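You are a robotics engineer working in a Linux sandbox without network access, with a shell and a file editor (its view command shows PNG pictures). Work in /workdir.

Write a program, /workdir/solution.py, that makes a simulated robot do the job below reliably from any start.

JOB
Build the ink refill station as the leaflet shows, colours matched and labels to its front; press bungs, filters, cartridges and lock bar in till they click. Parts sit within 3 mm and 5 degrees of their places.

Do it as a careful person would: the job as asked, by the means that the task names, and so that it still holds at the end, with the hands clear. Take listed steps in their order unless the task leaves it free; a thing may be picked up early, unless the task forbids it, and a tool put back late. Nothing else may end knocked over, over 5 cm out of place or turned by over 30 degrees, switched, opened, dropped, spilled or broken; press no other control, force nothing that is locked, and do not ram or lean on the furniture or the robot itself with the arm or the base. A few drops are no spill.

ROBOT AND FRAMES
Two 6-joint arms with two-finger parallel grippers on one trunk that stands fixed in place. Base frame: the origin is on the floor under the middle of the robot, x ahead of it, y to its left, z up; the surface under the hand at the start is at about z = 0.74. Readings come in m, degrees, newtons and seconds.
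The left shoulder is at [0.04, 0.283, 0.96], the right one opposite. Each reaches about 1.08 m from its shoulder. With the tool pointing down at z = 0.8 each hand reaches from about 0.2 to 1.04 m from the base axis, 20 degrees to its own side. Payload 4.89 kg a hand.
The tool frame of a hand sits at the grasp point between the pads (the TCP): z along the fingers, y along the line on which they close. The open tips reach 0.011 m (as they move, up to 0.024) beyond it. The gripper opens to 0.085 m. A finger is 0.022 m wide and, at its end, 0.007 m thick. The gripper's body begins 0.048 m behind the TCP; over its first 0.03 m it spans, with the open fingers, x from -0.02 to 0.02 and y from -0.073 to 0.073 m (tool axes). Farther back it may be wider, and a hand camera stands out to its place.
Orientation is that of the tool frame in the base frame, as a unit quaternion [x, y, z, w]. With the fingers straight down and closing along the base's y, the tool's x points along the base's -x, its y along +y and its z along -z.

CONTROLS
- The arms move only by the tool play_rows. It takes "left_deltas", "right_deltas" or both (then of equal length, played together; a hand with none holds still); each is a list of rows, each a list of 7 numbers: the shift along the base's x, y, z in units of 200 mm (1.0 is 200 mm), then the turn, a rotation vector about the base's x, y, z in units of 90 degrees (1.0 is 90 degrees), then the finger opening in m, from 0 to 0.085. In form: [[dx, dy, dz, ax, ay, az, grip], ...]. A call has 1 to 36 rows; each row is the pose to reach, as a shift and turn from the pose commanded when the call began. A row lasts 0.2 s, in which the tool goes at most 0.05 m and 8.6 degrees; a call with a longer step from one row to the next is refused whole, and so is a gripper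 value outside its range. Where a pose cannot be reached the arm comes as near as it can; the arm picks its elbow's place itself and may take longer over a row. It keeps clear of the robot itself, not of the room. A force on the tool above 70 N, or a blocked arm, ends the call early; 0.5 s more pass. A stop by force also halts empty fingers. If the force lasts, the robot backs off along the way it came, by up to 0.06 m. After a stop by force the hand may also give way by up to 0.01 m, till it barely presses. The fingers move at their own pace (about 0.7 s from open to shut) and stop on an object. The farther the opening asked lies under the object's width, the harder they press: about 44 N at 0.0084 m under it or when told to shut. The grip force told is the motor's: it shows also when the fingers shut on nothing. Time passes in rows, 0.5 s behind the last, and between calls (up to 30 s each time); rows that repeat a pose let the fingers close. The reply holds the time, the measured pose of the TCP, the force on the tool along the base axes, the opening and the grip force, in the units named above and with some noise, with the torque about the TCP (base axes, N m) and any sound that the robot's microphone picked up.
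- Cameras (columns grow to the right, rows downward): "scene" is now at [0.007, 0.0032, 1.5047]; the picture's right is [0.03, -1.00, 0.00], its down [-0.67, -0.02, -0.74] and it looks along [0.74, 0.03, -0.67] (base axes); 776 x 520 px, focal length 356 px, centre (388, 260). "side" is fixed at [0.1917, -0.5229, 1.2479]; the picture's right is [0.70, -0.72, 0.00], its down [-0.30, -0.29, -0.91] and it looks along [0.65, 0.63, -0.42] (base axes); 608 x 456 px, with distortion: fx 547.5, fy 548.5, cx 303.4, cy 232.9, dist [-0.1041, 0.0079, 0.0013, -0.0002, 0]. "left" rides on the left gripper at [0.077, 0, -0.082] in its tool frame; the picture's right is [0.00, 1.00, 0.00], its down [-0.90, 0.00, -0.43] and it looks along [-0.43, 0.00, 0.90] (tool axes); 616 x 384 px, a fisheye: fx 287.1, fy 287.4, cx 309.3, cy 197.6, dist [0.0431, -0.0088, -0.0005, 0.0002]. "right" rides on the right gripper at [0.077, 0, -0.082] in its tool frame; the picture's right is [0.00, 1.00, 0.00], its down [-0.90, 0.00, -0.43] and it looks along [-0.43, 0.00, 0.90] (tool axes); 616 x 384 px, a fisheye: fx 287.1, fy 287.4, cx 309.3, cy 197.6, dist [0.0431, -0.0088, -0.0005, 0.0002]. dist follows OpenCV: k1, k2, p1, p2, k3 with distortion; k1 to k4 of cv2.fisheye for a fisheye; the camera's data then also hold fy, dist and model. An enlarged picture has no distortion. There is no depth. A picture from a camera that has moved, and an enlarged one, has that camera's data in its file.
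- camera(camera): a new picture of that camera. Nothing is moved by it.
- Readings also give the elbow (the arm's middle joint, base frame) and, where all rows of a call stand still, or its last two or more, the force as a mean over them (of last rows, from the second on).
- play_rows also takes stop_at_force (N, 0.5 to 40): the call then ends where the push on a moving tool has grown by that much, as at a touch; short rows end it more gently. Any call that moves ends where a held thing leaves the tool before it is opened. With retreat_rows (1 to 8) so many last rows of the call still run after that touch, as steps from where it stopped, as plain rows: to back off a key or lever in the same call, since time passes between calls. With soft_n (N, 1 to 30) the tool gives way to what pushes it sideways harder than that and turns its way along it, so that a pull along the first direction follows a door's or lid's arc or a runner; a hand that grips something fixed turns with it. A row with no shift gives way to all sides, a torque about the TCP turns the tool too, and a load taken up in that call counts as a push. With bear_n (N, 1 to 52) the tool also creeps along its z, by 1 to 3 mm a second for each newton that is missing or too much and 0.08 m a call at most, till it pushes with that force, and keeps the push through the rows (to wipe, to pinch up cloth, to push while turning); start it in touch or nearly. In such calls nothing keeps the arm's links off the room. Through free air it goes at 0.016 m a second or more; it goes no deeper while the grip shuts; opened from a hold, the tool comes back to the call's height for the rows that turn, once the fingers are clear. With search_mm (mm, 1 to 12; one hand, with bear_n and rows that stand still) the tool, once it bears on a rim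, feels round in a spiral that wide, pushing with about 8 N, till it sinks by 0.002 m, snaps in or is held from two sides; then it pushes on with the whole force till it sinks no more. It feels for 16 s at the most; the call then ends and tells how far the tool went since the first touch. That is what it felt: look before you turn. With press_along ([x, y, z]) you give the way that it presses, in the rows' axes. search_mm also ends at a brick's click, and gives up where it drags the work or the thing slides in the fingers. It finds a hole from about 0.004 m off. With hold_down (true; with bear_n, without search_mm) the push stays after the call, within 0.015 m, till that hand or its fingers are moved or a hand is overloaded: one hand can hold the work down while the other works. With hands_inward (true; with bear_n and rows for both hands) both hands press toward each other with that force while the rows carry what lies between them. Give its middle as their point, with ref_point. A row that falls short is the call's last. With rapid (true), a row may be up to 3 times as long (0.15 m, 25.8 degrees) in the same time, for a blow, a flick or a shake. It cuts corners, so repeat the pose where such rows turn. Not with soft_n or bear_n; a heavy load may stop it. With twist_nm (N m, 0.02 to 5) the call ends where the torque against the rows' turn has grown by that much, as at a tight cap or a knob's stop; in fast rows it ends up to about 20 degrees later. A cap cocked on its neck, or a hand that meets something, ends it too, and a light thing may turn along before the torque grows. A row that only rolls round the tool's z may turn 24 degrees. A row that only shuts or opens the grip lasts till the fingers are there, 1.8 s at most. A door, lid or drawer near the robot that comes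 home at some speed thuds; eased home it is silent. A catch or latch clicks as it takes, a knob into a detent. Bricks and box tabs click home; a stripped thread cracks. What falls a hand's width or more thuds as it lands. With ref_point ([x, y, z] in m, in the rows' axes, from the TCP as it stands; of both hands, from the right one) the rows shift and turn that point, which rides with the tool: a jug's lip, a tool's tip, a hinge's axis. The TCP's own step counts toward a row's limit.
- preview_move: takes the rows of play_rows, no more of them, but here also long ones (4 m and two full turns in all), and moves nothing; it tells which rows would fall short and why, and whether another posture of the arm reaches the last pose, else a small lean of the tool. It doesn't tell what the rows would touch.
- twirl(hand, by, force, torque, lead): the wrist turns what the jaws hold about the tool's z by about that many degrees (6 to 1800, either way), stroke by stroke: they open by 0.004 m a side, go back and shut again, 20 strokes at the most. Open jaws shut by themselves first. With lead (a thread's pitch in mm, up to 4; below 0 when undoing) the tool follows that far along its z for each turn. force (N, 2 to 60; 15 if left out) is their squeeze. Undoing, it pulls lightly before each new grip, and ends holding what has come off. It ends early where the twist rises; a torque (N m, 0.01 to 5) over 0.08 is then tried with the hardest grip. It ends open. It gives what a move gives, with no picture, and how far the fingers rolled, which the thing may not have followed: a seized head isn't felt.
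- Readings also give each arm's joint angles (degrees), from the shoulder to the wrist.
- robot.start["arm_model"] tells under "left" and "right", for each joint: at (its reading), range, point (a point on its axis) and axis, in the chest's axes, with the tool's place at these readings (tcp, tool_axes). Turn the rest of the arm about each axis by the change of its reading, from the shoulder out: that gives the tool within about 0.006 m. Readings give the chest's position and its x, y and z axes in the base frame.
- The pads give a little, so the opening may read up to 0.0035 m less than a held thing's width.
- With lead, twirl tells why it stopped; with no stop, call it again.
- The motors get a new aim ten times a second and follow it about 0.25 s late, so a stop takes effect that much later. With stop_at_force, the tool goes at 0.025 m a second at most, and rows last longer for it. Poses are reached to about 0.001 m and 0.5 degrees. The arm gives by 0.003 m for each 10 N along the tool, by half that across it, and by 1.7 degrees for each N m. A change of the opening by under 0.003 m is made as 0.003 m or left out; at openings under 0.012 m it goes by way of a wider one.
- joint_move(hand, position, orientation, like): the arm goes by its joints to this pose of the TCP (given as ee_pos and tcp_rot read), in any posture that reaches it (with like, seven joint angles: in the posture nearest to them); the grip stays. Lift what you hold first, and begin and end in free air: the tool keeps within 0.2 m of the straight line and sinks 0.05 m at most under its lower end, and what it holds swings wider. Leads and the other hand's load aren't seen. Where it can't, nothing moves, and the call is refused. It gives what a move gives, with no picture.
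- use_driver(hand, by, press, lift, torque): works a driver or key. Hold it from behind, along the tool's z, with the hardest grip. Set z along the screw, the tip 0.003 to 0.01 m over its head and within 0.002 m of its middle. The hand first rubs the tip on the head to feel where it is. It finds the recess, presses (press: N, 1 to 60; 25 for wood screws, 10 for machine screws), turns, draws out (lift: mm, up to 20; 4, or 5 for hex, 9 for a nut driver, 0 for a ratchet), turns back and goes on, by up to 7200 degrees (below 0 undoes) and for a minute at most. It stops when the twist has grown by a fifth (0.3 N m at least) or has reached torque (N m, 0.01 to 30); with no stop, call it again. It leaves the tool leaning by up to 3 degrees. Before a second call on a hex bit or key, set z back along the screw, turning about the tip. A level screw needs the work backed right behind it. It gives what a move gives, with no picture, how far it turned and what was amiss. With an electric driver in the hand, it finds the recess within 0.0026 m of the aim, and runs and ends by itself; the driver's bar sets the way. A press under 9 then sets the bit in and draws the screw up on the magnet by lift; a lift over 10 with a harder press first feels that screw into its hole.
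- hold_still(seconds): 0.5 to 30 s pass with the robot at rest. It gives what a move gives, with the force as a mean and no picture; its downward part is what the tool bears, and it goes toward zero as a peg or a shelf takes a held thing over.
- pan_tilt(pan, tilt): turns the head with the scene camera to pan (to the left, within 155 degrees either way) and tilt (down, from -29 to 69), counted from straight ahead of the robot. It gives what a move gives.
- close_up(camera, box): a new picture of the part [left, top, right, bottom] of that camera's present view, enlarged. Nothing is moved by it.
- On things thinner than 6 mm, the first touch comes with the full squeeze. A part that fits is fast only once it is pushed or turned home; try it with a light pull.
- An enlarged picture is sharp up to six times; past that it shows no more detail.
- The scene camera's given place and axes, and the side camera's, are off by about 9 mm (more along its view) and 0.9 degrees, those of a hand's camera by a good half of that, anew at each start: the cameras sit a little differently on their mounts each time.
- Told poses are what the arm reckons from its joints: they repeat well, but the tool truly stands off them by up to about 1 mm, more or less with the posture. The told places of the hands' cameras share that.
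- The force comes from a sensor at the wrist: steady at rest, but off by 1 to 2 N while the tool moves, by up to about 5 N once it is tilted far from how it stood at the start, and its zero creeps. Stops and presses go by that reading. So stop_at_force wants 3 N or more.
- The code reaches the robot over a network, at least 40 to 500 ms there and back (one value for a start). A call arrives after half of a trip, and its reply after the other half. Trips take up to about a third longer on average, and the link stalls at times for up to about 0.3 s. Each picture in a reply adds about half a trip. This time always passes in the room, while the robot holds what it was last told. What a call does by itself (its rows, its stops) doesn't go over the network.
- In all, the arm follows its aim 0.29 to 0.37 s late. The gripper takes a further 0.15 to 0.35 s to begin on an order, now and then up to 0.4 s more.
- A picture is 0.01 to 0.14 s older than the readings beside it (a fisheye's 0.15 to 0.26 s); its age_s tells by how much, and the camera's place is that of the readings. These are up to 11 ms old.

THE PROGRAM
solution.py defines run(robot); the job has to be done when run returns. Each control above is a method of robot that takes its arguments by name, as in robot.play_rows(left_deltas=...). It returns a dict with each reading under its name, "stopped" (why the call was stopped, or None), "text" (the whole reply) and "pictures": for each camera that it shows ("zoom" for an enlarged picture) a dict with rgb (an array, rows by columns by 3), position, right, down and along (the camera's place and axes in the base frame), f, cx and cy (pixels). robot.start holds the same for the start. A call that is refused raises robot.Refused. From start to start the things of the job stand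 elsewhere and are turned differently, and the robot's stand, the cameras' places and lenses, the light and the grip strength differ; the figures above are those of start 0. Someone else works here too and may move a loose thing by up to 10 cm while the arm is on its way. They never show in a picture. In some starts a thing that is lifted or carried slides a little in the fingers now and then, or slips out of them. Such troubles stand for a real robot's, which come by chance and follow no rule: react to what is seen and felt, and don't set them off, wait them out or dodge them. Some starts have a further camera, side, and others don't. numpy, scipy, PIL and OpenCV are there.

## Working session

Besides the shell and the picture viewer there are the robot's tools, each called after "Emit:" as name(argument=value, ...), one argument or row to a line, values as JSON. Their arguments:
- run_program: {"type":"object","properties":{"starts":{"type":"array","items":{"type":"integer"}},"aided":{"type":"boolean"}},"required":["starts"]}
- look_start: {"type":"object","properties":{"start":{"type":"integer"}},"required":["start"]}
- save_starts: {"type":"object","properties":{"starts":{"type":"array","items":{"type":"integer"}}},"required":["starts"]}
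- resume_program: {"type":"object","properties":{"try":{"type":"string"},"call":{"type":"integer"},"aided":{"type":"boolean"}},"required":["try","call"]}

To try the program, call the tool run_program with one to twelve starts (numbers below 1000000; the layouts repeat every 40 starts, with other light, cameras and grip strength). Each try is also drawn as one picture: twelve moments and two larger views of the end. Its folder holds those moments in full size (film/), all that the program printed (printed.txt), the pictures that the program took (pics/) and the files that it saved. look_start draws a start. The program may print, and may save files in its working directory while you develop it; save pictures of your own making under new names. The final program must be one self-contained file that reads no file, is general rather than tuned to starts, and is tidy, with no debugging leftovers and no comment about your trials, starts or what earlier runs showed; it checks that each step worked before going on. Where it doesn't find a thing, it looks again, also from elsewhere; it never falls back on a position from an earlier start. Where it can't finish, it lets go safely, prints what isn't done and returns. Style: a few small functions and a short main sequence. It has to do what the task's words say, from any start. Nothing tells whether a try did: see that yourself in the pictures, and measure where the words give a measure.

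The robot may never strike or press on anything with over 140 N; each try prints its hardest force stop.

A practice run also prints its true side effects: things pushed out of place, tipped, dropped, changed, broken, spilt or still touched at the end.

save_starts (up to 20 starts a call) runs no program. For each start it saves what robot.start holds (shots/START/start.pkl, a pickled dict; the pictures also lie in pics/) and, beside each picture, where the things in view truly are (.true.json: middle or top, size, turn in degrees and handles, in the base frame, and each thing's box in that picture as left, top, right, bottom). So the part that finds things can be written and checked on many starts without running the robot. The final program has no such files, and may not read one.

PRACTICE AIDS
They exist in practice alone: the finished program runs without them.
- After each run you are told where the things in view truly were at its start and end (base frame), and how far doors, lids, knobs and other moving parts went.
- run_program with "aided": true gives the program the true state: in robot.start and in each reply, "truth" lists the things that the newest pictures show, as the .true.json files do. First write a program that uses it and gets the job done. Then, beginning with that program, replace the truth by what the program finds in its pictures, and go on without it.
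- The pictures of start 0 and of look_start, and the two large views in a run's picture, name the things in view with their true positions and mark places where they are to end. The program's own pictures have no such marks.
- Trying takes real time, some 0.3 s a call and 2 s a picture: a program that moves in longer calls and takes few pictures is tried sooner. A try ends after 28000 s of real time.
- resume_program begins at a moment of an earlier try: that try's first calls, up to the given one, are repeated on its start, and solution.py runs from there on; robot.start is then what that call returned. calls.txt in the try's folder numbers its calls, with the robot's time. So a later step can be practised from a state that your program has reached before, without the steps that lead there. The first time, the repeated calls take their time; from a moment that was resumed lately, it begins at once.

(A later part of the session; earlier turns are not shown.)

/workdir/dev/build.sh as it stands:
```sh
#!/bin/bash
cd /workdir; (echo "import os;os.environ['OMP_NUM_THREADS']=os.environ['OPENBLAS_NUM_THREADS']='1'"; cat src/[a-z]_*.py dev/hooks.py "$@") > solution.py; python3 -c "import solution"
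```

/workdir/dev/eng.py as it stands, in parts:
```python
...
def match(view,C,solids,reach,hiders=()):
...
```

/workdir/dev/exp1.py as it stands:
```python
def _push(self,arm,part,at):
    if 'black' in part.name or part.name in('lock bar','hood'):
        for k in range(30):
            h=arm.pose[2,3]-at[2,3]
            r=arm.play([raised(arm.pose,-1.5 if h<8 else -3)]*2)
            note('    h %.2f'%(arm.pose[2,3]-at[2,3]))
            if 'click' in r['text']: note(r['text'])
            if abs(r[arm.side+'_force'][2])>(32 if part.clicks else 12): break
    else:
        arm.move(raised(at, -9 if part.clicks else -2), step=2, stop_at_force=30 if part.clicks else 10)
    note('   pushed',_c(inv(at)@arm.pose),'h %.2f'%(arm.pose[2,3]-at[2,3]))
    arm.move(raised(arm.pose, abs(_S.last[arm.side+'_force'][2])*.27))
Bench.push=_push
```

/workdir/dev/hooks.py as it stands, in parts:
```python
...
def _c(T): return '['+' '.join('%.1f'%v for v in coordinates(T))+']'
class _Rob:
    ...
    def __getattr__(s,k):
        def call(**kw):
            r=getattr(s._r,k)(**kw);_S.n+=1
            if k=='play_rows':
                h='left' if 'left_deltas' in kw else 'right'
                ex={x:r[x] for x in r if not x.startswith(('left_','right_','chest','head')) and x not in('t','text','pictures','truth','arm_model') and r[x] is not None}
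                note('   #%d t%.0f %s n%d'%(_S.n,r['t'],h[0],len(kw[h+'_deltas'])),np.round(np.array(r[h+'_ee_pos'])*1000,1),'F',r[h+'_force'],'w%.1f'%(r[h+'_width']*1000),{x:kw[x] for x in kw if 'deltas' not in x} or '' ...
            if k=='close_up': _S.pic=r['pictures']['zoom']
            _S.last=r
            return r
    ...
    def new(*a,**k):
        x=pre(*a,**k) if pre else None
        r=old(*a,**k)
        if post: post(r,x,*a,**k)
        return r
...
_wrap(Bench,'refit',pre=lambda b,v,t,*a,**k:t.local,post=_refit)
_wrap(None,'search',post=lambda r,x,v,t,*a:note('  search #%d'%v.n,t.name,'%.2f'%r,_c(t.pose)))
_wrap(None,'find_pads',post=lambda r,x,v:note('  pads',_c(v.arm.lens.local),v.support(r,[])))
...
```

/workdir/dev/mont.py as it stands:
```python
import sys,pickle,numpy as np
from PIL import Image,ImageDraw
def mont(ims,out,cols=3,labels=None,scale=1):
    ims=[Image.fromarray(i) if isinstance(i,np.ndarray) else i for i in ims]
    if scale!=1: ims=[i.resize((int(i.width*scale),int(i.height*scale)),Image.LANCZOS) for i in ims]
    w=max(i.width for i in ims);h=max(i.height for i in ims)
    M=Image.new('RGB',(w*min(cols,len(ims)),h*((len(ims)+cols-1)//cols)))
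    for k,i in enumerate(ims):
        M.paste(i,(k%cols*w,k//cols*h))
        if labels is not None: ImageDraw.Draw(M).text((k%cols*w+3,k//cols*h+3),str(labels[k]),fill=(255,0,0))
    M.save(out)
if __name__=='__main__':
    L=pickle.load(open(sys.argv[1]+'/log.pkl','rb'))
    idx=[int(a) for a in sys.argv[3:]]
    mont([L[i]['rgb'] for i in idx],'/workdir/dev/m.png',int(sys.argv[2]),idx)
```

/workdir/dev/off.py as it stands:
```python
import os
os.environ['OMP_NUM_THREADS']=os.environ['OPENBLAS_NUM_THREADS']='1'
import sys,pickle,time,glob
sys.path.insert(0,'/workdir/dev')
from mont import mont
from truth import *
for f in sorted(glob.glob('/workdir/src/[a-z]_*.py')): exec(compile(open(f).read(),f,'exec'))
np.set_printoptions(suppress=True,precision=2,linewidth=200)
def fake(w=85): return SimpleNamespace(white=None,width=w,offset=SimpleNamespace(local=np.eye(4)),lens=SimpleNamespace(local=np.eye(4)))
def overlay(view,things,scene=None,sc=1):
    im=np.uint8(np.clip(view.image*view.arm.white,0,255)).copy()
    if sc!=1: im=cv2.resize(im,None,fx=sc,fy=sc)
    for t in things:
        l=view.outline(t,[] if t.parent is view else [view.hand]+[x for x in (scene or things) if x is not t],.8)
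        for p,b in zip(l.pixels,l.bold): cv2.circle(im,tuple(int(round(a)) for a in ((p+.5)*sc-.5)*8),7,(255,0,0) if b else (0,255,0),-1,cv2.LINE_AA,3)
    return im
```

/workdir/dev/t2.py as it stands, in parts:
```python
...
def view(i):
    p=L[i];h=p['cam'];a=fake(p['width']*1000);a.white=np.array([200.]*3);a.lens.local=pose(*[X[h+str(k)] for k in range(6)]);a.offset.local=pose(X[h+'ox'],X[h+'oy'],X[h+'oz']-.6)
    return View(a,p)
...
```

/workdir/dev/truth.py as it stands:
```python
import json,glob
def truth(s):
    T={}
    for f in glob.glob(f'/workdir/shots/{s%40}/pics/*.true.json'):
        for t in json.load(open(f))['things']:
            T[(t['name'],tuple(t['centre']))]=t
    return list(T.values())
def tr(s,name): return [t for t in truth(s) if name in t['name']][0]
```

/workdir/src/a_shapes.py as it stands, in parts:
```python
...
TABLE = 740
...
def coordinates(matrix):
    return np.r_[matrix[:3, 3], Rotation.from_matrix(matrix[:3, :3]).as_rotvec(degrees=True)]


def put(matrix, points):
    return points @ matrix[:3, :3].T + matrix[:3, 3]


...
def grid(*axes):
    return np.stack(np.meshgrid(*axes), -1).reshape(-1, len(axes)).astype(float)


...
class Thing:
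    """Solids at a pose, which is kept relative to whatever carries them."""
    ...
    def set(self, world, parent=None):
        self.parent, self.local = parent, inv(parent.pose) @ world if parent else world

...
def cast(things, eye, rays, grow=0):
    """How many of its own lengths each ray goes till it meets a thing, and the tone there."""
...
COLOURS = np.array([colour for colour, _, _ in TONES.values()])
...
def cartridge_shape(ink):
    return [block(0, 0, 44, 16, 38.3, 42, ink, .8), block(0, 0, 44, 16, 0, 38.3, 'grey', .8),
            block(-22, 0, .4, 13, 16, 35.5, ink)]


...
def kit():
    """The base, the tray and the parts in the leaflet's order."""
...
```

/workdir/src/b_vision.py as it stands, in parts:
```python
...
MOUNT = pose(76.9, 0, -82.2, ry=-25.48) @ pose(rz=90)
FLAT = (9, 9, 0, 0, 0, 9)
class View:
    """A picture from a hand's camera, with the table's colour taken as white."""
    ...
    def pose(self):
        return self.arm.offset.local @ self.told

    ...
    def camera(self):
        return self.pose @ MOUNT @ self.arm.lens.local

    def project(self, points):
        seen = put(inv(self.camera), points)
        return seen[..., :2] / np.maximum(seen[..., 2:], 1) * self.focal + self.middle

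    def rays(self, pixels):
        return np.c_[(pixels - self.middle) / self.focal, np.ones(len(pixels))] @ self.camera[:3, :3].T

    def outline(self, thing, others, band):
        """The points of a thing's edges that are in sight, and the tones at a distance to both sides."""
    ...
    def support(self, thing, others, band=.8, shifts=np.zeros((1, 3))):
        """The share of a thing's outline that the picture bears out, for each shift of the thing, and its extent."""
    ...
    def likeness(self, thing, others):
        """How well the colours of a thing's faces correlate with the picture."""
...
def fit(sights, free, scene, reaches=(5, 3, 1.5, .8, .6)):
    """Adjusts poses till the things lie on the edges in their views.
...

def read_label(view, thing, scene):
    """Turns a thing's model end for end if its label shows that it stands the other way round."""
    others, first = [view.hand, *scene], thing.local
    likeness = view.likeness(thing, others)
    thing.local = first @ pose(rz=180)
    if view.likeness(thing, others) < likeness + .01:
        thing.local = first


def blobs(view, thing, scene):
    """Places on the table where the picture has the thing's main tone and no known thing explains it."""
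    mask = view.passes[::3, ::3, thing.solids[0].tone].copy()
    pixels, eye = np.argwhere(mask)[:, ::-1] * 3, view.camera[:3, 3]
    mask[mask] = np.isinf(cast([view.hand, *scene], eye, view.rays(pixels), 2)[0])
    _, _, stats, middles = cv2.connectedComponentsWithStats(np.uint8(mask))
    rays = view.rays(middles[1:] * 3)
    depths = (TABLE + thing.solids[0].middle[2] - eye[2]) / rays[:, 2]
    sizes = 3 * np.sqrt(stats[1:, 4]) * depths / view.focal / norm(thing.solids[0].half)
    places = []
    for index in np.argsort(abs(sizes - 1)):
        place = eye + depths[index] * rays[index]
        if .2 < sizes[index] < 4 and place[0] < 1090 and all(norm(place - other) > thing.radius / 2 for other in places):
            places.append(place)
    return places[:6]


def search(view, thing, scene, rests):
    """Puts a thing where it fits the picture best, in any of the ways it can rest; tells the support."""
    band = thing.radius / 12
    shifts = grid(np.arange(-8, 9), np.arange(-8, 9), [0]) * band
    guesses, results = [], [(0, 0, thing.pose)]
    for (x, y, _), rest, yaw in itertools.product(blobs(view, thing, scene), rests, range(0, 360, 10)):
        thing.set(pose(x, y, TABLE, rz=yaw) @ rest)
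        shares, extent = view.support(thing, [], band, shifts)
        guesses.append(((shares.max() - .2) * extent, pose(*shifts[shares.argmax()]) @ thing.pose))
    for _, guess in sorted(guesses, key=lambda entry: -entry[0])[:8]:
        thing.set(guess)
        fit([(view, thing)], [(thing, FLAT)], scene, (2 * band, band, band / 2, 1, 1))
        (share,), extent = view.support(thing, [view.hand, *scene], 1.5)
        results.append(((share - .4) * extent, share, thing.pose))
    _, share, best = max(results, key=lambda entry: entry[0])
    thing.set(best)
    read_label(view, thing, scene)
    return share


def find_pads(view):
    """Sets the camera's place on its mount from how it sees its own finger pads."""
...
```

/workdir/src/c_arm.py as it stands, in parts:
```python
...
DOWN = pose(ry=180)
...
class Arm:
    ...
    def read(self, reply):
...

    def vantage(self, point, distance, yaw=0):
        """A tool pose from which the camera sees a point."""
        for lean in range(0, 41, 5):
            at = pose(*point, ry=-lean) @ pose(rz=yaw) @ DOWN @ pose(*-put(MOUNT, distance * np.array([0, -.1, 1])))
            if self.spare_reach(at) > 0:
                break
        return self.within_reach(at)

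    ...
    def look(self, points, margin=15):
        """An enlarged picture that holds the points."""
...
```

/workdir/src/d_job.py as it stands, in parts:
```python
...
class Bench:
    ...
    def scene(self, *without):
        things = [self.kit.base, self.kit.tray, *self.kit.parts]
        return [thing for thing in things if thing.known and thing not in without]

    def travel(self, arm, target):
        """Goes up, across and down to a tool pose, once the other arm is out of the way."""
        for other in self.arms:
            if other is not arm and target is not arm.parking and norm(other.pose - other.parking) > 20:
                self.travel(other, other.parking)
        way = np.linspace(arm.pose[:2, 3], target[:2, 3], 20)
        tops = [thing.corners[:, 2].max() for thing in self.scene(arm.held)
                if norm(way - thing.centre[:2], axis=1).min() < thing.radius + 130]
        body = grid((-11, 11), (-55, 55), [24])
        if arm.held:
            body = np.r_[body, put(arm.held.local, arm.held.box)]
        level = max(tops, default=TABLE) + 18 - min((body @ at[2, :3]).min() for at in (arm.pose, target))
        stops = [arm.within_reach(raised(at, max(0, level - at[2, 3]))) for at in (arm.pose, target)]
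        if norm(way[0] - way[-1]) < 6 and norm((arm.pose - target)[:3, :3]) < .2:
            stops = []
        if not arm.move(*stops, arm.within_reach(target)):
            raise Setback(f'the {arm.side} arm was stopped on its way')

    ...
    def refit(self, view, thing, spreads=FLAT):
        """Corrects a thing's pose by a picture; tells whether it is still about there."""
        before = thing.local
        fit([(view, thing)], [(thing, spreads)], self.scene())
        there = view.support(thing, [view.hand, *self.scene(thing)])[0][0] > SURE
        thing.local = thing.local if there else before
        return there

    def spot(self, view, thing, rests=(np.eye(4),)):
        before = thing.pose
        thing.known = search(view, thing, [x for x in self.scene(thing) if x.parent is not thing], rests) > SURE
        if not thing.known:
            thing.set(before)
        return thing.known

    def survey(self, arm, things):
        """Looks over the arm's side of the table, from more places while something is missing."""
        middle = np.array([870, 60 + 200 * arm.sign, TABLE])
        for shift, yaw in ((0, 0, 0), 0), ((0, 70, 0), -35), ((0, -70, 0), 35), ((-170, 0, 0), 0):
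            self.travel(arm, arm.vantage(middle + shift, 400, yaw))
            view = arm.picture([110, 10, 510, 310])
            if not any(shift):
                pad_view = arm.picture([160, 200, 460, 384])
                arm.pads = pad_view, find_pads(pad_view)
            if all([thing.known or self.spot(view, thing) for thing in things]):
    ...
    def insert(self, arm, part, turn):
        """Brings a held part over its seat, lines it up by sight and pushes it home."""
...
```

```bash
cd /workdir; cat > dev/t3.py <<'E'
exec(open('/workdir/dev/off.py').read())
L=pickle.load(open(f'runs/007_start1/log.pkl','rb'));arm=fake();v=View(arm,L[3]);find_pads(View(arm,L[2]));ims=[]
for i in('magenta','black','cyan'):
    t=Thing(cartridge_shape(i));search(v,t,[],[np.eye(4)]);c=v.project(t.centre).astype(int)
    P=grid(np.arange(-40,40,.25)+c[0],np.arange(-40,40,.25)+c[1])
    ims.append(cv2.remap(L[3]['rgb'],np.float32(P).reshape(320,320,2),None,1))
    for k in range(2):
        print(i,coordinates(t.pose),v.likeness(t,[]),v.support(t,[],1.5))
        ims.append(np.uint8(COLOURS[cast([t],v.camera[:3,3],v.rays(P))[1]]*170).reshape(320,320,3));t.local=t.local@pose(rz=180)
mont(ims,'dev/m.png',3)
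E
python3 dev/t3.py
```

```text
magenta [ 836.38 -127.68  740.     -0.     -0.   -168.29] 0.6966798785814163 (array([0.75]), np.float64(121.0))
magenta [ 836.38 -127.68  740.      0.      0.     11.71] 0.6231736603268 (array([0.67]), np.float64(159.0))
black [ 718.71 -112.01  740.      0.      0.    157.23] 0.8598143337417485 (array([0.99]), np.float64(108.75))
black [ 718.71 -112.01  740.      0.      0.    -22.77] 0.7797371852572359 (array([0.72]), np.float64(132.75))
cyan [ 724.03  -34.43  740.     -0.     -0.   -155.96] 0.6470718394298698 (array([0.85]), np.float64(106.0))
cyan [724.03 -34.43 740.     0.     0.    24.04] 0.5833706147475084 (array([0.87]), np.float64(140.75))
```

View /workdir/dev/m.png

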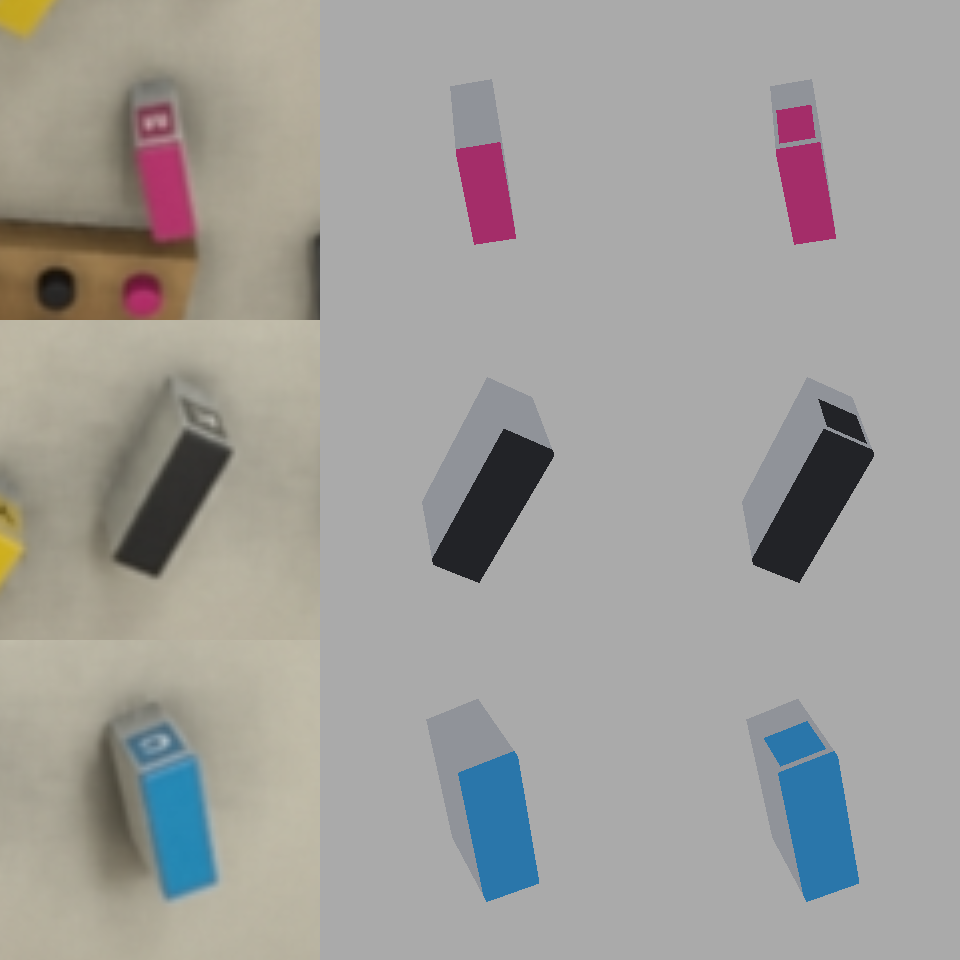

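```bash
cd /workdir; cat > dev/ed.py <<'E'
import re
def sub(f,a,b,n=1):
    p=f'/workdir/src/{f}.py' if '/' not in f else f;s=open(p).read();assert a in s,('missing',a);open(p,'w').write(s.replace(a,b,n))
def func(f,name,new,cls=None):
    """replace a def (top level or method) by new text"""
    p=f'/workdir/src/{f}.py';L=open(p).read().split('\n');k=0
    if cls: k=next(i for i,l in enumerate(L) if l.startswith('class '+cls))
    i=next(i for i in range(k,len(L)) if re.match(r'\s*(def|class) %s\b'%name,L[i]));ind=len(L[i])-len(L[i].lstrip())
    j=i+1
    while j<len(L) and (not L[j].strip() or len(L[j])-len(L[j].lstrip())>ind): j+=1
    if new.strip():
        while not L[j-1].strip(): j-=1
    open(p,'w').write('\n'.join(L[:i]+(new.strip('\n').split('\n') if new.strip() else [])+L[j:]))
E
python3 - <<'E'
import sys;sys.path.insert(0,'/workdir/dev')
from ed import *
func('b_vision','likeness','')
func('b_vision','read_label','''
def read_label(view, cartridge):
    """Turns a cartridge's model so that its front is the end with print on it."""
    end = np.sign(put(inv(cartridge.pose), view.camera[:3, 3])[0])
    face = grid([22 * end], np.linspace(-5.5, 5.5, 20), np.linspace(21, 31, 20)).reshape(20, 20, 3)
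    seen = cv2.remap(view.image, np.float32(view.project(put(cartridge.pose, face))), None, cv2.INTER_LINEAR)
    if (norm(seen.std(0).mean(0)) > .15 * seen.mean()) != (end < 0):
        cartridge.local = cartridge.local @ pose(rz=180)
''')
func('b_vision','blobs','''
def blobs(view, thing, scene):
    """Places where the picture has a patch of the thing's main tone that no known thing explains."""
    main, eye = thing.solids[0], view.camera[:3, 3]
    mask = view.passes[::3, ::3, main.tone].copy()
    mask[mask] = np.isinf(cast([view.hand, *scene], eye, view.rays(np.argwhere(mask)[:, ::-1] * 3), 2)[0])
    unlike = norm(view.image[::3, ::3] - COLOURS[main.tone], axis=2)
    patches = [cv2.connectedComponentsWithStats(np.uint8(mask & (unlike < limit))) for limit in (.15, .25, .4, 9)]
    rays = view.rays(3 * np.concatenate([middles[1:] for *_, middles in patches]))
    areas = np.concatenate([stats[1:, cv2.CC_STAT_AREA] for *_, stats, _ in patches])
    depths = (TABLE + main.middle[2] - eye[2]) / rays[:, 2]
    sizes = 3 * np.sqrt(areas) * depths / view.focal / norm(main.half)
    places = []
    for index in np.argsort(abs(sizes - 1)):
        place = eye + depths[index] * rays[index]
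        if .2 < sizes[index] < 5 and place[0] < 1090 and all(norm(place - x) > thing.radius / 2 for x in places):
            places.append(place)
    return places[:6]
''')
func('b_vision','search','''
def search(view, thing, scene, rests):
    """The poses, in any of the ways a thing can rest, in which it fits the picture best."""
    band = thing.radius / 12
    shifts = grid(np.arange(-8, 9), np.arange(-8, 9), [0]) * band
    model, guesses, results, best = Thing(thing.solids), [], [], []
    for (x, y, _), rest, yaw in itertools.product(blobs(view, thing, scene), rests, range(0, 360, 10)):
        model.set(pose(x, y, TABLE, rz=yaw) @ rest)
        shares, extent = view.support(model, [], band, shifts)
        guesses.append(((shares.max() - .2) * extent, pose(*shifts[shares.argmax()]) @ model.pose))
    for _, guess in sorted(guesses, key=lambda entry: -entry[0])[:10]:
        model.set(guess)
        fit([(view, model)], [(model, FLAT)], scene, (2 * band, band, band / 2, 1, 1))
        (share,), extent = view.support(model, [view.hand, *scene], 1.5)
        results.append(((share - .4) * extent, model.pose))
    for evidence, guess in sorted(results, key=lambda entry: -entry[0]):
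        if evidence > 0 and all(norm(coordinates(inv(guess) @ other)) > 10 for other in best):
            best.append(guess)
    return best[:2]
''')
func('d_job','spot','''
    def spot(self, view, thing, rests=(np.eye(4),)):
        """Searches a picture for a thing, and makes sure of it from close by."""
        arm = view.arm
        for guess in search(view, thing, [x for x in self.scene(thing) if x.parent is not thing], rests):
            thing.set(guess)
            yaw = np.degrees(np.arctan(guess[1, 0] / (guess[0, 0] + 1e-9)))
            self.travel(arm, arm.vantage(thing.centre, 170 + thing.radius / 2, yaw, 10))
            close = arm.look(thing.corners)
            thing.known = self.refit(close, thing)
            if thing.known:
                if thing in self.kit.cartridges:
                    read_label(close, thing)
                return True
        return False
''')
sub('c_arm','def vantage(self, point, distance, yaw=0):','def vantage(self, point, distance, yaw=0, slant=0):')
sub('c_arm','''at = pose(*point, ry=-lean) @ pose(rz=yaw) @ DOWN @ pose(*-put(MOUNT, distance * np.array([0, -.1, 1])))''','''at = pose(*point, ry=-lean) @ pose(rz=yaw) @ pose(ry=180 - slant) @ pose(*-seen_at)''')
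sub('c_arm','''        for lean in range(0, 41, 5):''','''        seen_at = put(MOUNT, distance * np.array([0, -.1, 1]))
        for lean in range(0, 41, 5):''')
sub('d_job','''        body = grid(''','''        if not all(part.known for part in self.kit.parts):
            tops.append(TABLE + 80)
        body = grid(''')
sub('/workdir/dev/hooks.py',"'%.2f'%r,_c(t.pose)","*map(_c,r)")
E
dev/build.sh dev/exp1.py
```

```text
(no output)
```

Emit:
run_program(
  starts=[33,4,22],
)

```text
start 33: the program ran to its end; ended at 113 s after 52 calls; force stops 0; side effects: none; picture: runs/008_start33/film.png
truly, at the start (base frame, m): refill station base middle [0.853, 0.05, 0.779], turned -107.0 degrees; black ink tank middle [0.756, 0.328, 0.779], turned -68.0 degrees; cyan ink tank middle [0.765, 0.223, 0.779], turned -126.0 degrees; magenta ink tank middle [0.834, 0.419, 0.779], turned -86.0 degrees; yellow ink tank middle [0.854, 0.29, 0.779], turned -82.0 degrees; clear dust hood middle [1.024, 0.297, 0.772], turned -97.0 degrees; black rubber bung middle [0.903, -0.175, 0.758], turned -94.0 degrees; white air filter middle [0.941, -0.141, 0.76], turned -94.0 degrees; black refill cartridge middle [0.84, -0.257, 0.761], turned -77.0 degrees; cyan rubber bung middle [0.898, -0.247, 0.758], turned -94.0 degrees; white air filter middle [0.939, -0.177, 0.76], turned -94.0 degrees; cyan refill cartridge middle [0.75, -0.103, 0.761], turned -91.0 degrees; magenta rubber bung middle [0.905, -0.139, 0.758], turned -94.0 degrees; white air filter middle [0.937, -0.213, 0.76], turned -94.0 degrees; magenta refill cartridge middle [0.814, -0.093, 0.761], turned -94.0 degrees; yellow rubber bung middle [0.901, -0.211, 0.758], turned -94.0 degrees
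truly, at the end (base frame, m): refill station base middle [0.853, 0.05, 0.779], turned -107.0 degrees; black ink tank middle [0.756, 0.328, 0.779], turned -68.0 degrees; cyan ink tank middle [0.765, 0.223, 0.779], turned -126.0 degrees; magenta ink tank middle [0.834, 0.419, 0.779], turned -86.0 degrees; yellow ink tank middle [0.854, 0.29, 0.779], turned -82.0 degrees; clear dust hood middle [1.024, 0.297, 0.772], turned -97.0 degrees; black rubber bung middle [0.903, -0.175, 0.758], turned -94.0 degrees; white air filter middle [0.941, -0.141, 0.76], turned -94.0 degrees; black refill cartridge middle [0.84, -0.257, 0.761], turned -77.0 degrees; cyan rubber bung middle [0.898, -0.247, 0.758], turned -94.0 degrees; white air filter middle [0.939, -0.177, 0.76], turned -94.0 degrees; cyan refill cartridge middle [0.75, -0.103, 0.761], turned -91.0 degrees; magenta rubber bung middle [0.905, -0.139, 0.758], turned -94.0 degrees; white air filter middle [0.937, -0.213, 0.76], turned -94.0 degrees; magenta refill cartridge middle [0.814, -0.093, 0.761], turned -94.0 degrees; yellow rubber bung middle [0.901, -0.211, 0.758], turned -94.0 degrees
things.cartridges[::-1]])
    ~~~~~~~~~~~~^^^^^^^^^^^^^^^^^^^^^^^^^^^^^^^^^^^^^^^^^^^^^^^^^^^^^^^^^^^^^^^^^^^^^^^^^
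  File "solution.py", line 668, in survey
    raise Setback('not found: ' + ', '.join(thing.name for thing in things if not thing.known))
<run_path>.Setback: not found: tray, lock bar

start 4: the program ran to its end; ended at 210 s after 84 calls; force stops 0; side effects: none; picture: runs/008_start4/film.png
truly, at the start (base frame, m): refill station base middle [0.943, 0.045, 0.779], turned -96.0 degrees; black ink tank middle [0.734, 0.226, 0.779], turned -73.0 degrees; cyan ink tank middle [0.916, 0.181, 0.779], turned -89.0 degrees; magenta ink tank middle [0.872, 0.368, 0.779], turned -66.0 degrees; yellow ink tank middle [0.775, 0.294, 0.779], turned -49.0 degrees; clear dust hood middle [0.95, 0.344, 0.772], turned -91.0 degrees; black rubber bung middle [0.882, -0.132, 0.758], turned -92.0 degrees; white air filter middle [0.919, -0.098, 0.76], turned -92.0 degrees; black refill cartridge middle [0.869, -0.277, 0.761], turned -59.0 degrees; cyan rubber bung middle [0.879, -0.204, 0.758], turned -92.0 degrees; white air filter middle [0.918, -0.134, 0.76], turned -92.0 degrees; cyan refill cartridge middle [0.706, -0.032, 0.761], turned -73.0 degrees; magenta rubber bung middle [0.883, -0.096, 0.758], turned -92.0 degrees; white air filter middle [0.917, -0.17, 0.76], turned -92.0 degrees; magenta refill cartridge middle [0.747, -0.091, 0.761], turned -114.0 degrees; yellow rubber bung middle [0.881, -0.168, 0.758], turned -92.0 degrees
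truly, at the end (base frame, m): refill station base middle [0.943, 0.045, 0.779], turned -96.0 degrees; black ink tank middle [0.734, 0.226, 0.779], turned -73.0 degrees; cyan ink tank middle [0.916, 0.181, 0.779], turned -89.0 degrees; magenta ink tank middle [0.872, 0.368, 0.779], turned -66.0 degrees; yellow ink tank middle [0.775, 0.294, 0.779], turned -49.0 degrees; clear dust hood middle [0.95, 0.344, 0.772], turned -91.0 degrees; black rubber bung middle [0.882, -0.132, 0.758], turned -92.0 degrees; white air filter middle [0.919, -0.098, 0.76], turned -92.0 degrees; black refill cartridge middle [0.869, -0.277, 0.761], turned -59.0 degrees; cyan rubber bung middle [0.879, -0.204, 0.758], turned -92.0 degrees; white air filter middle [0.918, -0.134, 0.76], turned -92.0 degrees; cyan refill cartridge middle [0.66, -0.12, 0.761], turned -90.0 degrees; magenta rubber bung middle [0.883, -0.096, 0.758], turned -92.0 degrees; white air filter middle [0.917, -0.17, 0.76], turned -92.0 degrees; magenta refill cartridge middle [0.747, -0.091, 0.761], turned -114.0 degrees; yellow rubber bung middle [0.881, -0.168, 0.758], turned -92.0 degrees
3, in pick
    self.seek(arm, part.parent or part)
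    ~~~~~~~~~^^^^^^^^^^^^^^^^^^^^^^^^^^
  File "solution.py", line 865, in new
    r=old(*a,**k)
  File "solution.py", line 679, in seek
    raise Setback(f'the {thing.name} is not to be found')
<run_path>.Setback: the black tank is not to be found

start 22: the program ran to its end; ended at 193 s after 80 calls; force stops 0; side effects: rf tank black is still touched; picture: runs/008_start22/film.png
truly, at the start (base frame, m): refill station base middle [0.909, 0.048, 0.779], turned -84.0 degrees; black ink tank middle [0.764, 0.277, 0.779], turned -103.0 degrees; cyan ink tank middle [0.741, 0.1, 0.779], turned -54.0 degrees; magenta ink tank middle [0.765, 0.4, 0.779], turned -116.0 degrees; yellow ink tank middle [0.87, 0.208, 0.779], turned -51.0 degrees; clear dust hood middle [0.959, 0.29, 0.772], turned -85.0 degrees; black rubber bung middle [0.899, -0.193, 0.758], turned -93.0 degrees; white air filter middle [0.937, -0.158, 0.76], turned -93.0 degrees; black refill cartridge middle [0.757, -0.119, 0.761], turned -51.0 degrees; cyan rubber bung middle [0.896, -0.265, 0.758], turned -93.0 degrees; white air filter middle [0.935, -0.194, 0.76], turned -93.0 degrees; cyan refill cartridge middle [0.738, -0.047, 0.761], turned -88.0 degrees; magenta rubber bung middle [0.901, -0.157, 0.758], turned -93.0 degrees; white air filter middle [0.934, -0.23, 0.76], turned -93.0 degrees; magenta refill cartridge middle [0.938, -0.088, 0.761], turned -109.0 degrees; yellow rubber bung middle [0.898, -0.229, 0.758], turned -93.0 degrees
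truly, at the end (base frame, m): refill station base middle [0.787, 0.026, 0.779], turned -98.0 degrees; black ink tank middle [0.769, 0.107, 0.845], turned -89.0 degrees; cyan ink tank middle [0.66, 0.26, 0.779], turned -90.0 degrees; magenta ink tank middle [0.765, 0.4, 0.779], turned -116.0 degrees; yellow ink tank middle [0.87, 0.208, 0.779], turned -51.0 degrees; clear dust hood middle [0.959, 0.29, 0.772], turned -85.0 degrees; black rubber bung middle [0.899, -0.193, 0.758], turned -93.0 degrees; white air filter middle [0.937, -0.158, 0.76], turned -93.0 degrees; black refill cartridge middle [0.757, -0.119, 0.761], turned -51.0 degrees; cyan rubber bung middle [0.896, -0.265, 0.758], turned -93.0 degrees; white air filter middle [0.935, -0.194, 0.76], turned -93.0 degrees; cyan refill cartridge middle [0.66, -0.14, 0.761], turned -90.0 degrees; magenta rubber bung middle [0.901, -0.157, 0.758], turned -93.0 degrees; white air filter middle [0.934, -0.23, 0.76], turned -93.0 degrees; magenta refill cartridge middle [0.938, -0.088, 0.761], turned -109.0 degrees; yellow rubber bung middle [0.898, -0.229, 0.758], turned -93.0 degrees
d(part.goal @ turn @ inv(part.local), part.entry + 14))
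    ~~~~~~~~~~~^^^^^^^^^^^^^^^^^^^^^^^^^^^^^^^^^^^^^^^^^^^^^^^^^^^^^^^^^^^^^^^^^^
  File "solution.py", line 630, in travel
    raise Setback(f'the {arm.side} arm was stopped on its way')
<run_path>.Setback: the left arm was stopped on its way
```

```bash
cd /workdir; grep -v '^   #' runs/008_start33/log.txt | head -24 | cut -c1-150; echo; grep -v '^   #' runs/008_start4/log.txt | grep -v '^    \|File'| cut -c1-150; echo; sed -n '/SET_ASIDE/,/Trace/p' runs/008_start22/log.txt | tail -32| cut -c1-250
```

```text
  pads [-1.1 -3.6 -0.3 0.0 -0.3 0.6] (array([0.52]), np.float64(188.0))
  search #3 base [852.5 49.8 740.0 0.0 0.0 -16.4]
  refit #6 base True 0.55/609 d [-0.0 1.1 0.0 0.0 0.0 -0.1] now [852.8 50.8 740.0 0.0 0.0 -16.5]
  search #3 tray [919.5 -191.8 740.0 0.0 0.0 176.3] [919.5 -191.8 740.0 0.0 0.0 -3.7]
  refit #8 tray False 0.49/92 d [-0.7 0.3 0.0 0.0 0.0 0.1] now [919.5 -191.8 740.0 0.0 0.0 176.3]
  refit #10 tray False 0.49/92 d [0.9 -0.1 0.0 0.0 0.0 0.1] now [919.5 -191.8 740.0 0.0 0.0 -3.7]
  search #3 lock bar [993.7 -132.5 740.0 0.0 0.0 -3.9] [993.7 -132.5 740.0 0.0 0.0 176.1]
  refit #12 lock bar False 0.37/126 d [0.6 1.1 0.0 0.0 0.0 0.1] now [993.7 -132.5 740.0 0.0 0.0 -3.9]
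  refit #14 lock bar False 0.38/126 d [-0.9 -0.8 0.0 0.0 0.0 0.1] now [993.7 -132.5 740.0 0.0 0.0 176.1]
  search #3 yellow cartridge [764.1 -153.4 740.0 0.0 0.0 18.3] [763.9 -153.5 740.0 -0.0 -0.0 -161.7]
  refit #16 yellow cartridge True 0.90/89 d [-1.2 0.3 0.0 0.0 0.0 0.3] now [762.9 -153.5 740.0 0.0 0.0 18.7]
  search #3 magenta cartridge
  search #3 cyan cartridge [750.3 -103.2 740.0 0.0 0.0 -1.0] [778.8 184.0 740.0 -0.0 -0.0 -122.4]
  refit #18 cyan cartridge True 0.87/106 d [-0.5 1.0 0.0 0.0 0.0 0.1] now [749.8 -102.2 740.0 0.0 0.0 -0.9]
  search #3 black cartridge [840.3 -255.7 740.0 -0.0 -0.0 -167.8] [840.1 -255.7 740.0 0.0 0.0 12.1]
  refit #20 black cartridge True 0.78/63 d [0.8 1.3 0.0 0.0 0.0 0.1] now [839.8 -257.1 740.0 -0.0 -0.0 -167.7]
  search #22 tray [920.1 -192.3 740.0 0.0 0.0 -3.5] [920.1 -192.3 740.0 0.0 0.0 176.5]
  refit #24 tray False 0.49/92 d [0.3 0.4 0.0 0.0 0.0 -0.1] now [920.1 -192.3 740.0 0.0 0.0 -3.5]
  refit #26 tray False 0.49/92 d [-0.2 -0.2 0.0 0.0 0.0 -0.1] now [920.1 -192.3 740.0 0.0 0.0 176.5]
  search #22 lock bar [994.3 -131.8 740.0 0.0 0.0 -3.9] [994.3 -131.8 740.0 0.0 0.0 176.1]
  refit #28 lock bar False 0.36/126 d [0.1 0.4 0.0 0.0 0.0 0.1] now [994.3 -131.8 740.0 0.0 0.0 -3.9]
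  refit #30 lock bar False 0.36/126 d [-0.2 0.1 0.0 0.0 0.0 0.1] now [994.3 -131.8 740.0 0.0 0.0 176.1]
  search #22 magenta cartridge [814.6 -92.6 740.0 0.0 0.0 176.4] [814.6 -92.6 740.0 0.0 0.0 -3.6]
  refit #32 magenta cartridge True 0.84/63 d [0.3 0.9 0.0 0.0 0.0 0.1] now [814.2 -93.5 740.0 0.0 0.0 176.5]

  pads [-0.9 -0.3 7.7 0.1 -0.1 0.1] (array([0.69]), np.float64(173.0))
  search #3 base [943.8 48.2 740.0 0.0 0.0 -5.8]
  refit #6 base True 0.62/632 d [0.5 -2.3 0.0 0.0 0.0 0.1] now [944.0 45.8 740.0 0.0 0.0 -5.7]
  search #3 tray [899.9 -150.0 740.0 0.0 0.0 178.1] [899.9 -150.0 740.0 0.0 0.0 -1.9]
  refit #8 tray True 0.66/92 d [-0.1 1.2 0.0 0.0 0.0 0.3] now [900.0 -151.1 740.0 0.0 0.0 178.4]
  search #3 lock bar [978.8 -216.7 740.0 0.0 0.0 0.9] [978.8 -216.7 740.0 -0.0 -0.0 -179.1]
  refit #10 lock bar True 0.60/124 d [-0.2 -1.2 0.0 0.0 0.0 0.1] now [978.7 -217.9 740.0 0.0 0.0 1.0]
  search #3 yellow cartridge [823.5 -166.0 740.0 0.0 0.0 -34.1] [819.1 -162.9 740.0 0.0 0.0 145.1]
  refit #12 yellow cartridge True 0.97/89 d [-0.2 -1.0 0.0 0.0 0.0 -0.9] now [822.8 -166.7 740.0 0.0 0.0 -35.0]
  search #3 magenta cartridge [747.1 -90.2 740.0 0.0 0.0 -24.4] [747.7 -90.5 740.0 0.0 0.0 155.7]
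  refit #14 magenta cartridge True 1.00/89 d [0.9 -0.4 0.0 0.0 0.0 0.2] now [747.8 -90.9 740.0 0.0 0.0 -24.2]
  search #3 cyan cartridge [705.3 -30.3 740.0 0.0 0.0 17.2] [705.3 -30.3 740.0 -0.0 -0.0 -162.8]
  refit #16 cyan cartridge True 0.97/89 d [1.7 -1.5 0.0 0.0 0.0 0.1] now [707.4 -31.3 740.0 0.0 0.0 17.3]
  search #3 black cartridge [869.5 -277.1 740.0 -0.0 -0.0 -149.0] [869.9 -276.8 740.0 0.0 0.0 30.9]
  refit #18 black cartridge True 0.94/80 d [-1.4 -1.4 0.0 0.0 0.0 -0.3] now [870.0 -275.2 740.0 -0.0 -0.0 -149.4]
  refit #20 tray True 0.57/92 d [0.3 0.1 0.0 0.0 0.0 -0.0] now [899.6 -151.2 740.0 0.0 0.0 178.4]
  pads [-0.3 -1.5 4.1 0.3 -0.1 -0.0] (array([0.52]), np.float64(182.0))
  search #23 yellow tank [774.6 294.8 740.0 0.0 0.0 41.3]
  refit #26 yellow tank True 0.51/153 d [-0.6 -0.3 0.0 0.0 0.0 -0.6] now [774.4 294.2 740.0 0.0 0.0 40.6]
  search #23 magenta tank [870.3 368.0 740.0 0.0 0.0 24.6]
  refit #28 magenta tank True 0.60/153 d [0.4 -0.1 0.0 0.0 0.0 -0.0] now [870.8 368.1 740.0 0.0 0.0 24.6]
  search #23 cyan tank [914.3 182.0 740.0 0.0 0.0 -0.0]
  refit #30 cyan tank True 0.66/153 d [0.8 -0.7 0.0 0.0 0.0 0.8] now [915.1 181.2 740.0 0.0 0.0 0.7]
  search #23 black tank [1079.9 -109.3 740.0 -0.0 -0.0 -95.8]
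  refit #32 black tank False 0.32/179 d [2.1 2.0 0.0 0.0 0.0 5.7] now [1079.9 -109.3 740.0 -0.0 -0.0 -95.8]
  search #23 hood [947.7 343.7 740.0 0.0 0.0 -1.4] [947.7 343.7 740.0 0.0 0.0 178.6]
  refit #34 hood False 0.46/172 d [0.3 -0.7 0.0 0.0 0.0 1.4] now [947.7 343.7 740.0 0.0 0.0 -1.4]
  refit #36 hood True 0.56/174 d [-0.1 1.9 0.0 0.0 0.0 -0.1] now [947.8 341.8 740.0 0.0 0.0 178.5]
  search #38 black tank [733.8 227.6 740.0 0.0 0.0 17.0] [733.8 227.6 740.0 -0.0 -0.0 -162.6]
  refit #40 black tank True 0.61/153 d [-0.7 -1.1 0.0 0.0 0.0 -0.3] now [733.5 226.3 740.0 0.0 0.0 16.7]
SET_ASIDE ['cyan cartridge'] real 119 cpu 34
  plan cyan cartridge ('left', 16.0, '[707.4 -31.3 790.4 0.0 -0.0 17.3]', '[660.1 -120.0 790.4 0.0 -0.0 0.0]')
  refit #42 cyan cartridge True 0.56/89 d [-1.1 -0.3 0.0 0.0 0.0 0.6] now [706.4 -31.8 740.0 0.0 0.0 17.9]
  refit #51 base False 0.43/615 d [-0.6 -0.6 0.0 0.0 0.0 -0.1] now [944.0 45.8 740.0 0.0 0.0 -5.7]
  calib right [-0.97  0.06  7.51  0.29 -0.03  0.09] dz -0.91 [722.9 54.1 740.0 0.0 0.0 -2.6]
  calib left [ 0.08  2.5  -1.49  1.22 -0.31  0.02] dz -7.72 [746.6 62.7 740.0 0.0 0.0 -19.8]
INSTALL ['black tank'] real 180 cpu 36
  plan black tank ('left', 52.0, '[733.5 226.3 808.7 0.0 -0.0 106.7]', '[801.8 97.1 822.7 0.0 -0.0 70.2]')
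  refit #73 black tank False 0.48/138 d [-1.2 -2.7 0.0 0.0 0.0 0.3] now [733.5 226.3 740.0 0.0 0.0 16.7]
SEEK ['black tank'] real 184 cpu 37
  search #75 black tank
  search #77 black tank
  search #80 black tank
  search #82 black tank [894.5 -5.1 740.0 0.0 0.0 112.4]
  refit #84 black tank False 0.14/146 d [2.9 2.3 0.0 0.0 0.0 3.0] now [894.5 -5.1 740.0 0.0 0.0 112.4]
SETBACK the black tank is not to be found
Traceback (most recent call last):
<run_path>.Setback: the black tank is not to be found

END real 220 cpu 47

   #49 t120 l n13 [ 661.1 -140.   803.7] F [0.4, 0.4, 0.4] w16.0  {"left joints allow a turn about the tool's z of": [200.0, -140.0]}
   #50 t122 l n9 [ 661.4 -140.2  791.1] F [0.4, -0.1, 0.7] w16.0 {'stop_at_force': 5} {'stopped': "stopped in row 9 (left hand): the force on the tool changed by as much as was asked; the commanded pose now lies on the row's line, as far along as the
   #51 t123 l n2 [ 661.4 -140.2  791.1] F [0.5, 0.1, 0.2] w21.6  {"left joints allow a turn about the tool's z of": [200.0, -140.0]}
   #52 t125 l n5 [ 661.  -139.8  831.3] F [0.1, 0.2, -0.7] w21.6  {"left joints allow a turn about the tool's z of": [200.0, -140.0]}
   #53 t129 l n15 [940.4  51.2 853.3] F [0.2, -0.2, 0.6] w21.6  {"left joints allow a turn about the tool's z of": [190.0, -150.0]}
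  refit #54 base True 0.65/602 d [-1.5 0.4 0.0 0.0 0.0 0.0] now [908.3 48.5 740.0 0.0 0.0 5.5]
   #55 t130 l n3 [938.6  51.2 809. ] F [0.2, -0.2, 0.5] w21.6  {"left joints allow a turn about the tool's z of": [190.0, -150.0]}
   #56 t132 l n7 [938.5  51.2 783.4] F [0.1, 0.1, 0.8] w21.6 {'stop_at_force': 10} {"left joints allow a turn about the tool's z of": [190.0, -150.0]}
   #57 t134 l n2 [938.5  51.4 783.5] F [-0.3, 0.2, 0.8] w5.2  {"left joints allow a turn about the tool's z of": [190.0, -150.0]}
   #58 t138 l n17 [757.8  55.8 783.4] F [9.4, 1.4, 0.1] w5.2  {"left joints allow a turn about the tool's z of": [190.0, -150.0]}
   #59 t140 l n2 [757.8  55.8 783.4] F [1.2, 0.0, 0.0] w20.0  {"left joints allow a turn about the tool's z of": [190.0, -150.0]}
   #60 t142 l n6 [755.2  54.8 853.8] F [0.2, -0.1, -0.6] w20.0  {"left joints allow a turn about the tool's z of": [190.0, -150.0]}
   #61 t146 l n19 [ 480.   430.  1000.3] F [0.5, -0.1, 0.1] w85.2  {"left joints allow a turn about the tool's z of": [150.0, -190.0]}
   #62 t151 r n21 [725.5  53.3 904.9] F [0.1, -0.1, -0.2] w85.2  {"right joints allow a turn about the tool's z of": [70.0, -280.0]}
   #64 t155 r n16 [726.8  54.  904.7] F [0.3, -0.2, -0.3] w85.2  {"right joints allow a turn about the tool's z of": [150.0, -200.0]}
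   #66 t159 r n16 [725.8  57.9 904.6] F [0.3, -0.5, -0.2] w85.2  {"right joints allow a turn about the tool's z of": [220.0, -120.0]}
  calib right [-0.24  6.88  2.01 -0.17  0.25 -0.02] dz -1.76 [730.1 55.3 740.0 0.0 0.0 0.5]
   #68 t165 r n21 [ 479.2 -429.9 1002.3] F [0.3, -0.1, -0.4] w85.2  {"right joints allow a turn about the tool's z of": [190.0, -150.0]}
   #69 t169 l n19 [730.   53.  904.5] F [-0.2, 0.3, 0.2] w85.2  {"left joints allow a turn about the tool's z of": [110.0, -230.0]}
   #71 t173 l n16 [733.2  55.  905.2] F [-0.1, 0.1, -0.3] w85.2  {"left joints allow a turn about the tool's z of": [190.0, -150.0]}
   #73 t178 l n16 [731.4  58.1 905.5] F [0.0, 0.2, -0.1] w85.2  {"left joints allow a turn about the tool's z of": [270.0, -70.0]}
  calib left [-1.8   3.19 -3.18 -0.07  0.18  0.07] dz -1.24 [729.0 55.5 740.0 0.0 0.0 0.4]
INSTALL ['black tank'] real 185 cpu 33
  plan black tank ('left', 52.0, '[764.3 276.3 808.7 0.0 -0.0 76.8]', '[768.8 107.0 822.7 0.0 -0.0 90.4]')
   #75 t182 l n12 [764.7 276.1 856.3] F [0.4, -0.1, 0.0] w60.5  {"left joints allow a turn about the tool's z of": [250.0, -90.0]}
  refit #76 black tank True 0.83/131 d [-1.4 0.9 0.0 0.0 0.0 -0.3] now [763.1 277.5 740.0 0.0 0.0 -13.5]
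   #77 t186 l n13 [763.6 277.4 810.2] F [0.1, 0.2, 0.2] w60.5 {'stop_at_force': 10} {"left joints allow a turn about the tool's z of": [250.0, -90.0]}
   #78 t188 l n2 [763.7 277.4 810.4] F [0.3, 0.4, 0.5] w52.0  {"left joints allow a turn about the tool's z of": [250.0, -90.0]}
   #79 t190 l n4 [763.2 277.2 830.2] F [-0.2, 0.0, -1.6] w52.0  {"left joints allow a turn about the tool's z of": [250.0, -90.0]}
   #80 t193 l n13 [770.  106.6 874.8] F [-1.8, 0.4, 23.2] w52.0  {"left joints allow a turn about the tool's z of": [280.0, -70.0]}
SETBACK the left arm was stopped on its way
Traceback (most recent call last):
```

```bash
cd /workdir; sed -i "s/x.startswith(('left_','right_','chest','head'))/x.startswith(('left','right','chest','head'))/; s/ex={x:r\[x\] for/ex={x:str(r[x])[:95] for/" dev/hooks.py; sed -n '/refit #51/,/calib right/p' runs/008_start4/log.txt | head -7 | cut -c1-330; grep '#50 ' runs/008_start22/log.txt; cat >> dev/off.py <<'E'
from PIL import Image
def records(run):
    out={}
    with open(f'/workdir/runs/{run}/views.pkl','rb') as f:
        try:
            while 1: r=pickle.load(f);out[r['n']]=r
        except EOFError: return out
_R={}
def load(run,n,state=None):
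    if run not in _R: _R[run]=records(run)
    r=_R[run][n];st=_R[run][state] if state else r;a=fake(r['width']);a.white=r['white'];a.side=r['side']
    c=st if st['side']==r['side'] else r
    a.lens.local=c['lens'];a.offset.local=c['offset']
    v=View(a,dict(r['p'],rgb=np.array(Image.open(f'/workdir/runs/{run}/pics/{n:03d}_zoom.png').convert('RGB'))));a.pose=v.pose
    K=kit();T={t.name:t for t in [K.base,K.tray,*K.parts]}
    for k,(l,p,kn) in st['things'].items(): T[k].local,T[k].known,T[k].parent=l,kn,(T.get(p,a) if p else None)
    return v,T
def nxt(run,n):
    if run not in _R: _R[run]=records(run)
    return min([k for k in _R[run] if k>n],default=n)
def diag(v,t,T,band=1.5):
    others=[v.hand]+[x for x in T.values() if x.known and x is not t]
    line=v.outline(t,others,band);im=np.uint8(np.clip(v.image*v.arm.white,0,255)).copy()
    step=line.normals*np.maximum(band*line.scale,2)[:,None];ch=0;ok=True
    for sg,tone in(-1,line.inner),(1,line.outer):
        c,r=np.clip(line.pixels+sg*step+.5,0,v.size-1).astype(int).T;ch=ch+sg*v.image[r,c];ok=ok&v.passes[r,c,tone]
    con=np.where(line.bold,(ch*line.change).sum(1)/((line.change**2).sum(1)+1e-9)/.35,norm(ch,axis=1)/.08)
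    for p,o,c,u in zip(line.pixels,ok,con,line.inner!=line.outer):
        if u: cv2.circle(im,tuple(int(round(a)) for a in p*8),12,(0,0,255) if not o else (0,255,0) if c>.6 else (255,0,0),-1,cv2.LINE_AA,3)
    cv2.putText(im,'%.2f'%v.support(t,others,band)[0][0],(5,30),0,1,(255,0,0),2)
    return im
E
cat > dev/t4.py <<'E'
exec(open('/workdir/dev/off.py').read())
ims=[]
for run,n,name in(('008_start33',8,'tray'),('008_start33',12,'lock bar'),('008_start4',51,'base'),('008_start4',73,'black tank'),('008_start4',36,'hood'),('008_start33',32,'magenta cartridge')):
    v,T=load(run,n);t=T[name];fit([(v,t)],[(t,FLAT)],[x for x in T.values() if x.known]);ims.append(diag(v,t,T))
mont(ims,'dev/m.png',3)
for n in(54,76): print(coordinates(load('008_start22',n)[0].told@DOWN))
E
python3 dev/t4.py
```

```text
  refit #51 base False 0.43/615 d [-0.6 -0.6 0.0 0.0 0.0 -0.1] now [944.0 45.8 740.0 0.0 0.0 -5.7]
   #52 t124 l n3 [965.9  46.4 822.2] F [0.1, -0.5, -0.1] w22.0  {'left hand out of reach, approached as far as the arm can': 'row 2 (row 2: joint 3 at its end (1 is at the shoulder); short by 0.017 m and 0.0 degrees)', "left joints allow a turn about the tool's z of": [180.0, -160.0]}
   #53 t126 l n9 [968.6  45.3 803.5] F [0.1, -0.1, 0.2] w22.0 {'stop_at_force': 10} {'left hand out of reach, approached as far as the arm can': 'row 5 (row 5: joint 3 at its end (1 is at the shoulder); short by 0.006 m and 0.0 degrees)', "left joints allow a turn about the tool's z of": [180.0, -160.0]}
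   #54 t128 l n2 [968.4  45.4 804.4] F [0.3, -0.8, 2.2] w0.0  {"left joints allow a turn about the tool's z of": [180.0, -160.0]}
   #55 t133 l n19 [755.3  55.  782.4] F [0.5, -0.2, 0.1] w0.0  {"left joints allow a turn about the tool's z of": [190.0, -150.0]}
   #56 t134 l n2 [755.3  55.  782.4] F [0.5, -0.3, -0.2] w20.0  {"left joints allow a turn about the tool's z of": [190.0, -150.0]}
   #57 t136 l n6 [755.1  55.3 852.4] F [0.0, 0.1, -0.1] w20.0  {"left joints allow a turn about the tool's z of": [190.0, -150.0]}
   #50 t122 l n9 [ 661.4 -140.2  791.1] F [0.4, -0.1, 0.7] w16.0 {'stop_at_force': 5} {'stopped': "stopped in row 9 (left hand): the force on the tool changed by as much as was asked; the commanded pose now lies on the row's line, as far along as the tool got", "left joints allow a turn about the tool's z of": [200.0, -140.0], 'stopped in row 9 (left hand)': "the force on the tool changed by as much as was asked; the commanded pose now lies on the row's line, as far along as the tool got"}Traceback (most recent call last):
  File "/workdir/dev/t4.py", line 4, in <module>
    v,T=load(run,n);t=T[name];fit([(v,t)],[(t,FLAT)],[x for x in T.values() if x.known]);ims.append(diag(v,t,T))
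        ~~~~^^^^^^^
  File "<string>", line 30, in load
    fp = builtins.open(filename, "rb")
FileNotFoundError: [Errno 2] No such file or directory: '/workdir/runs/008_start33/pics/012_zoom.png'
```

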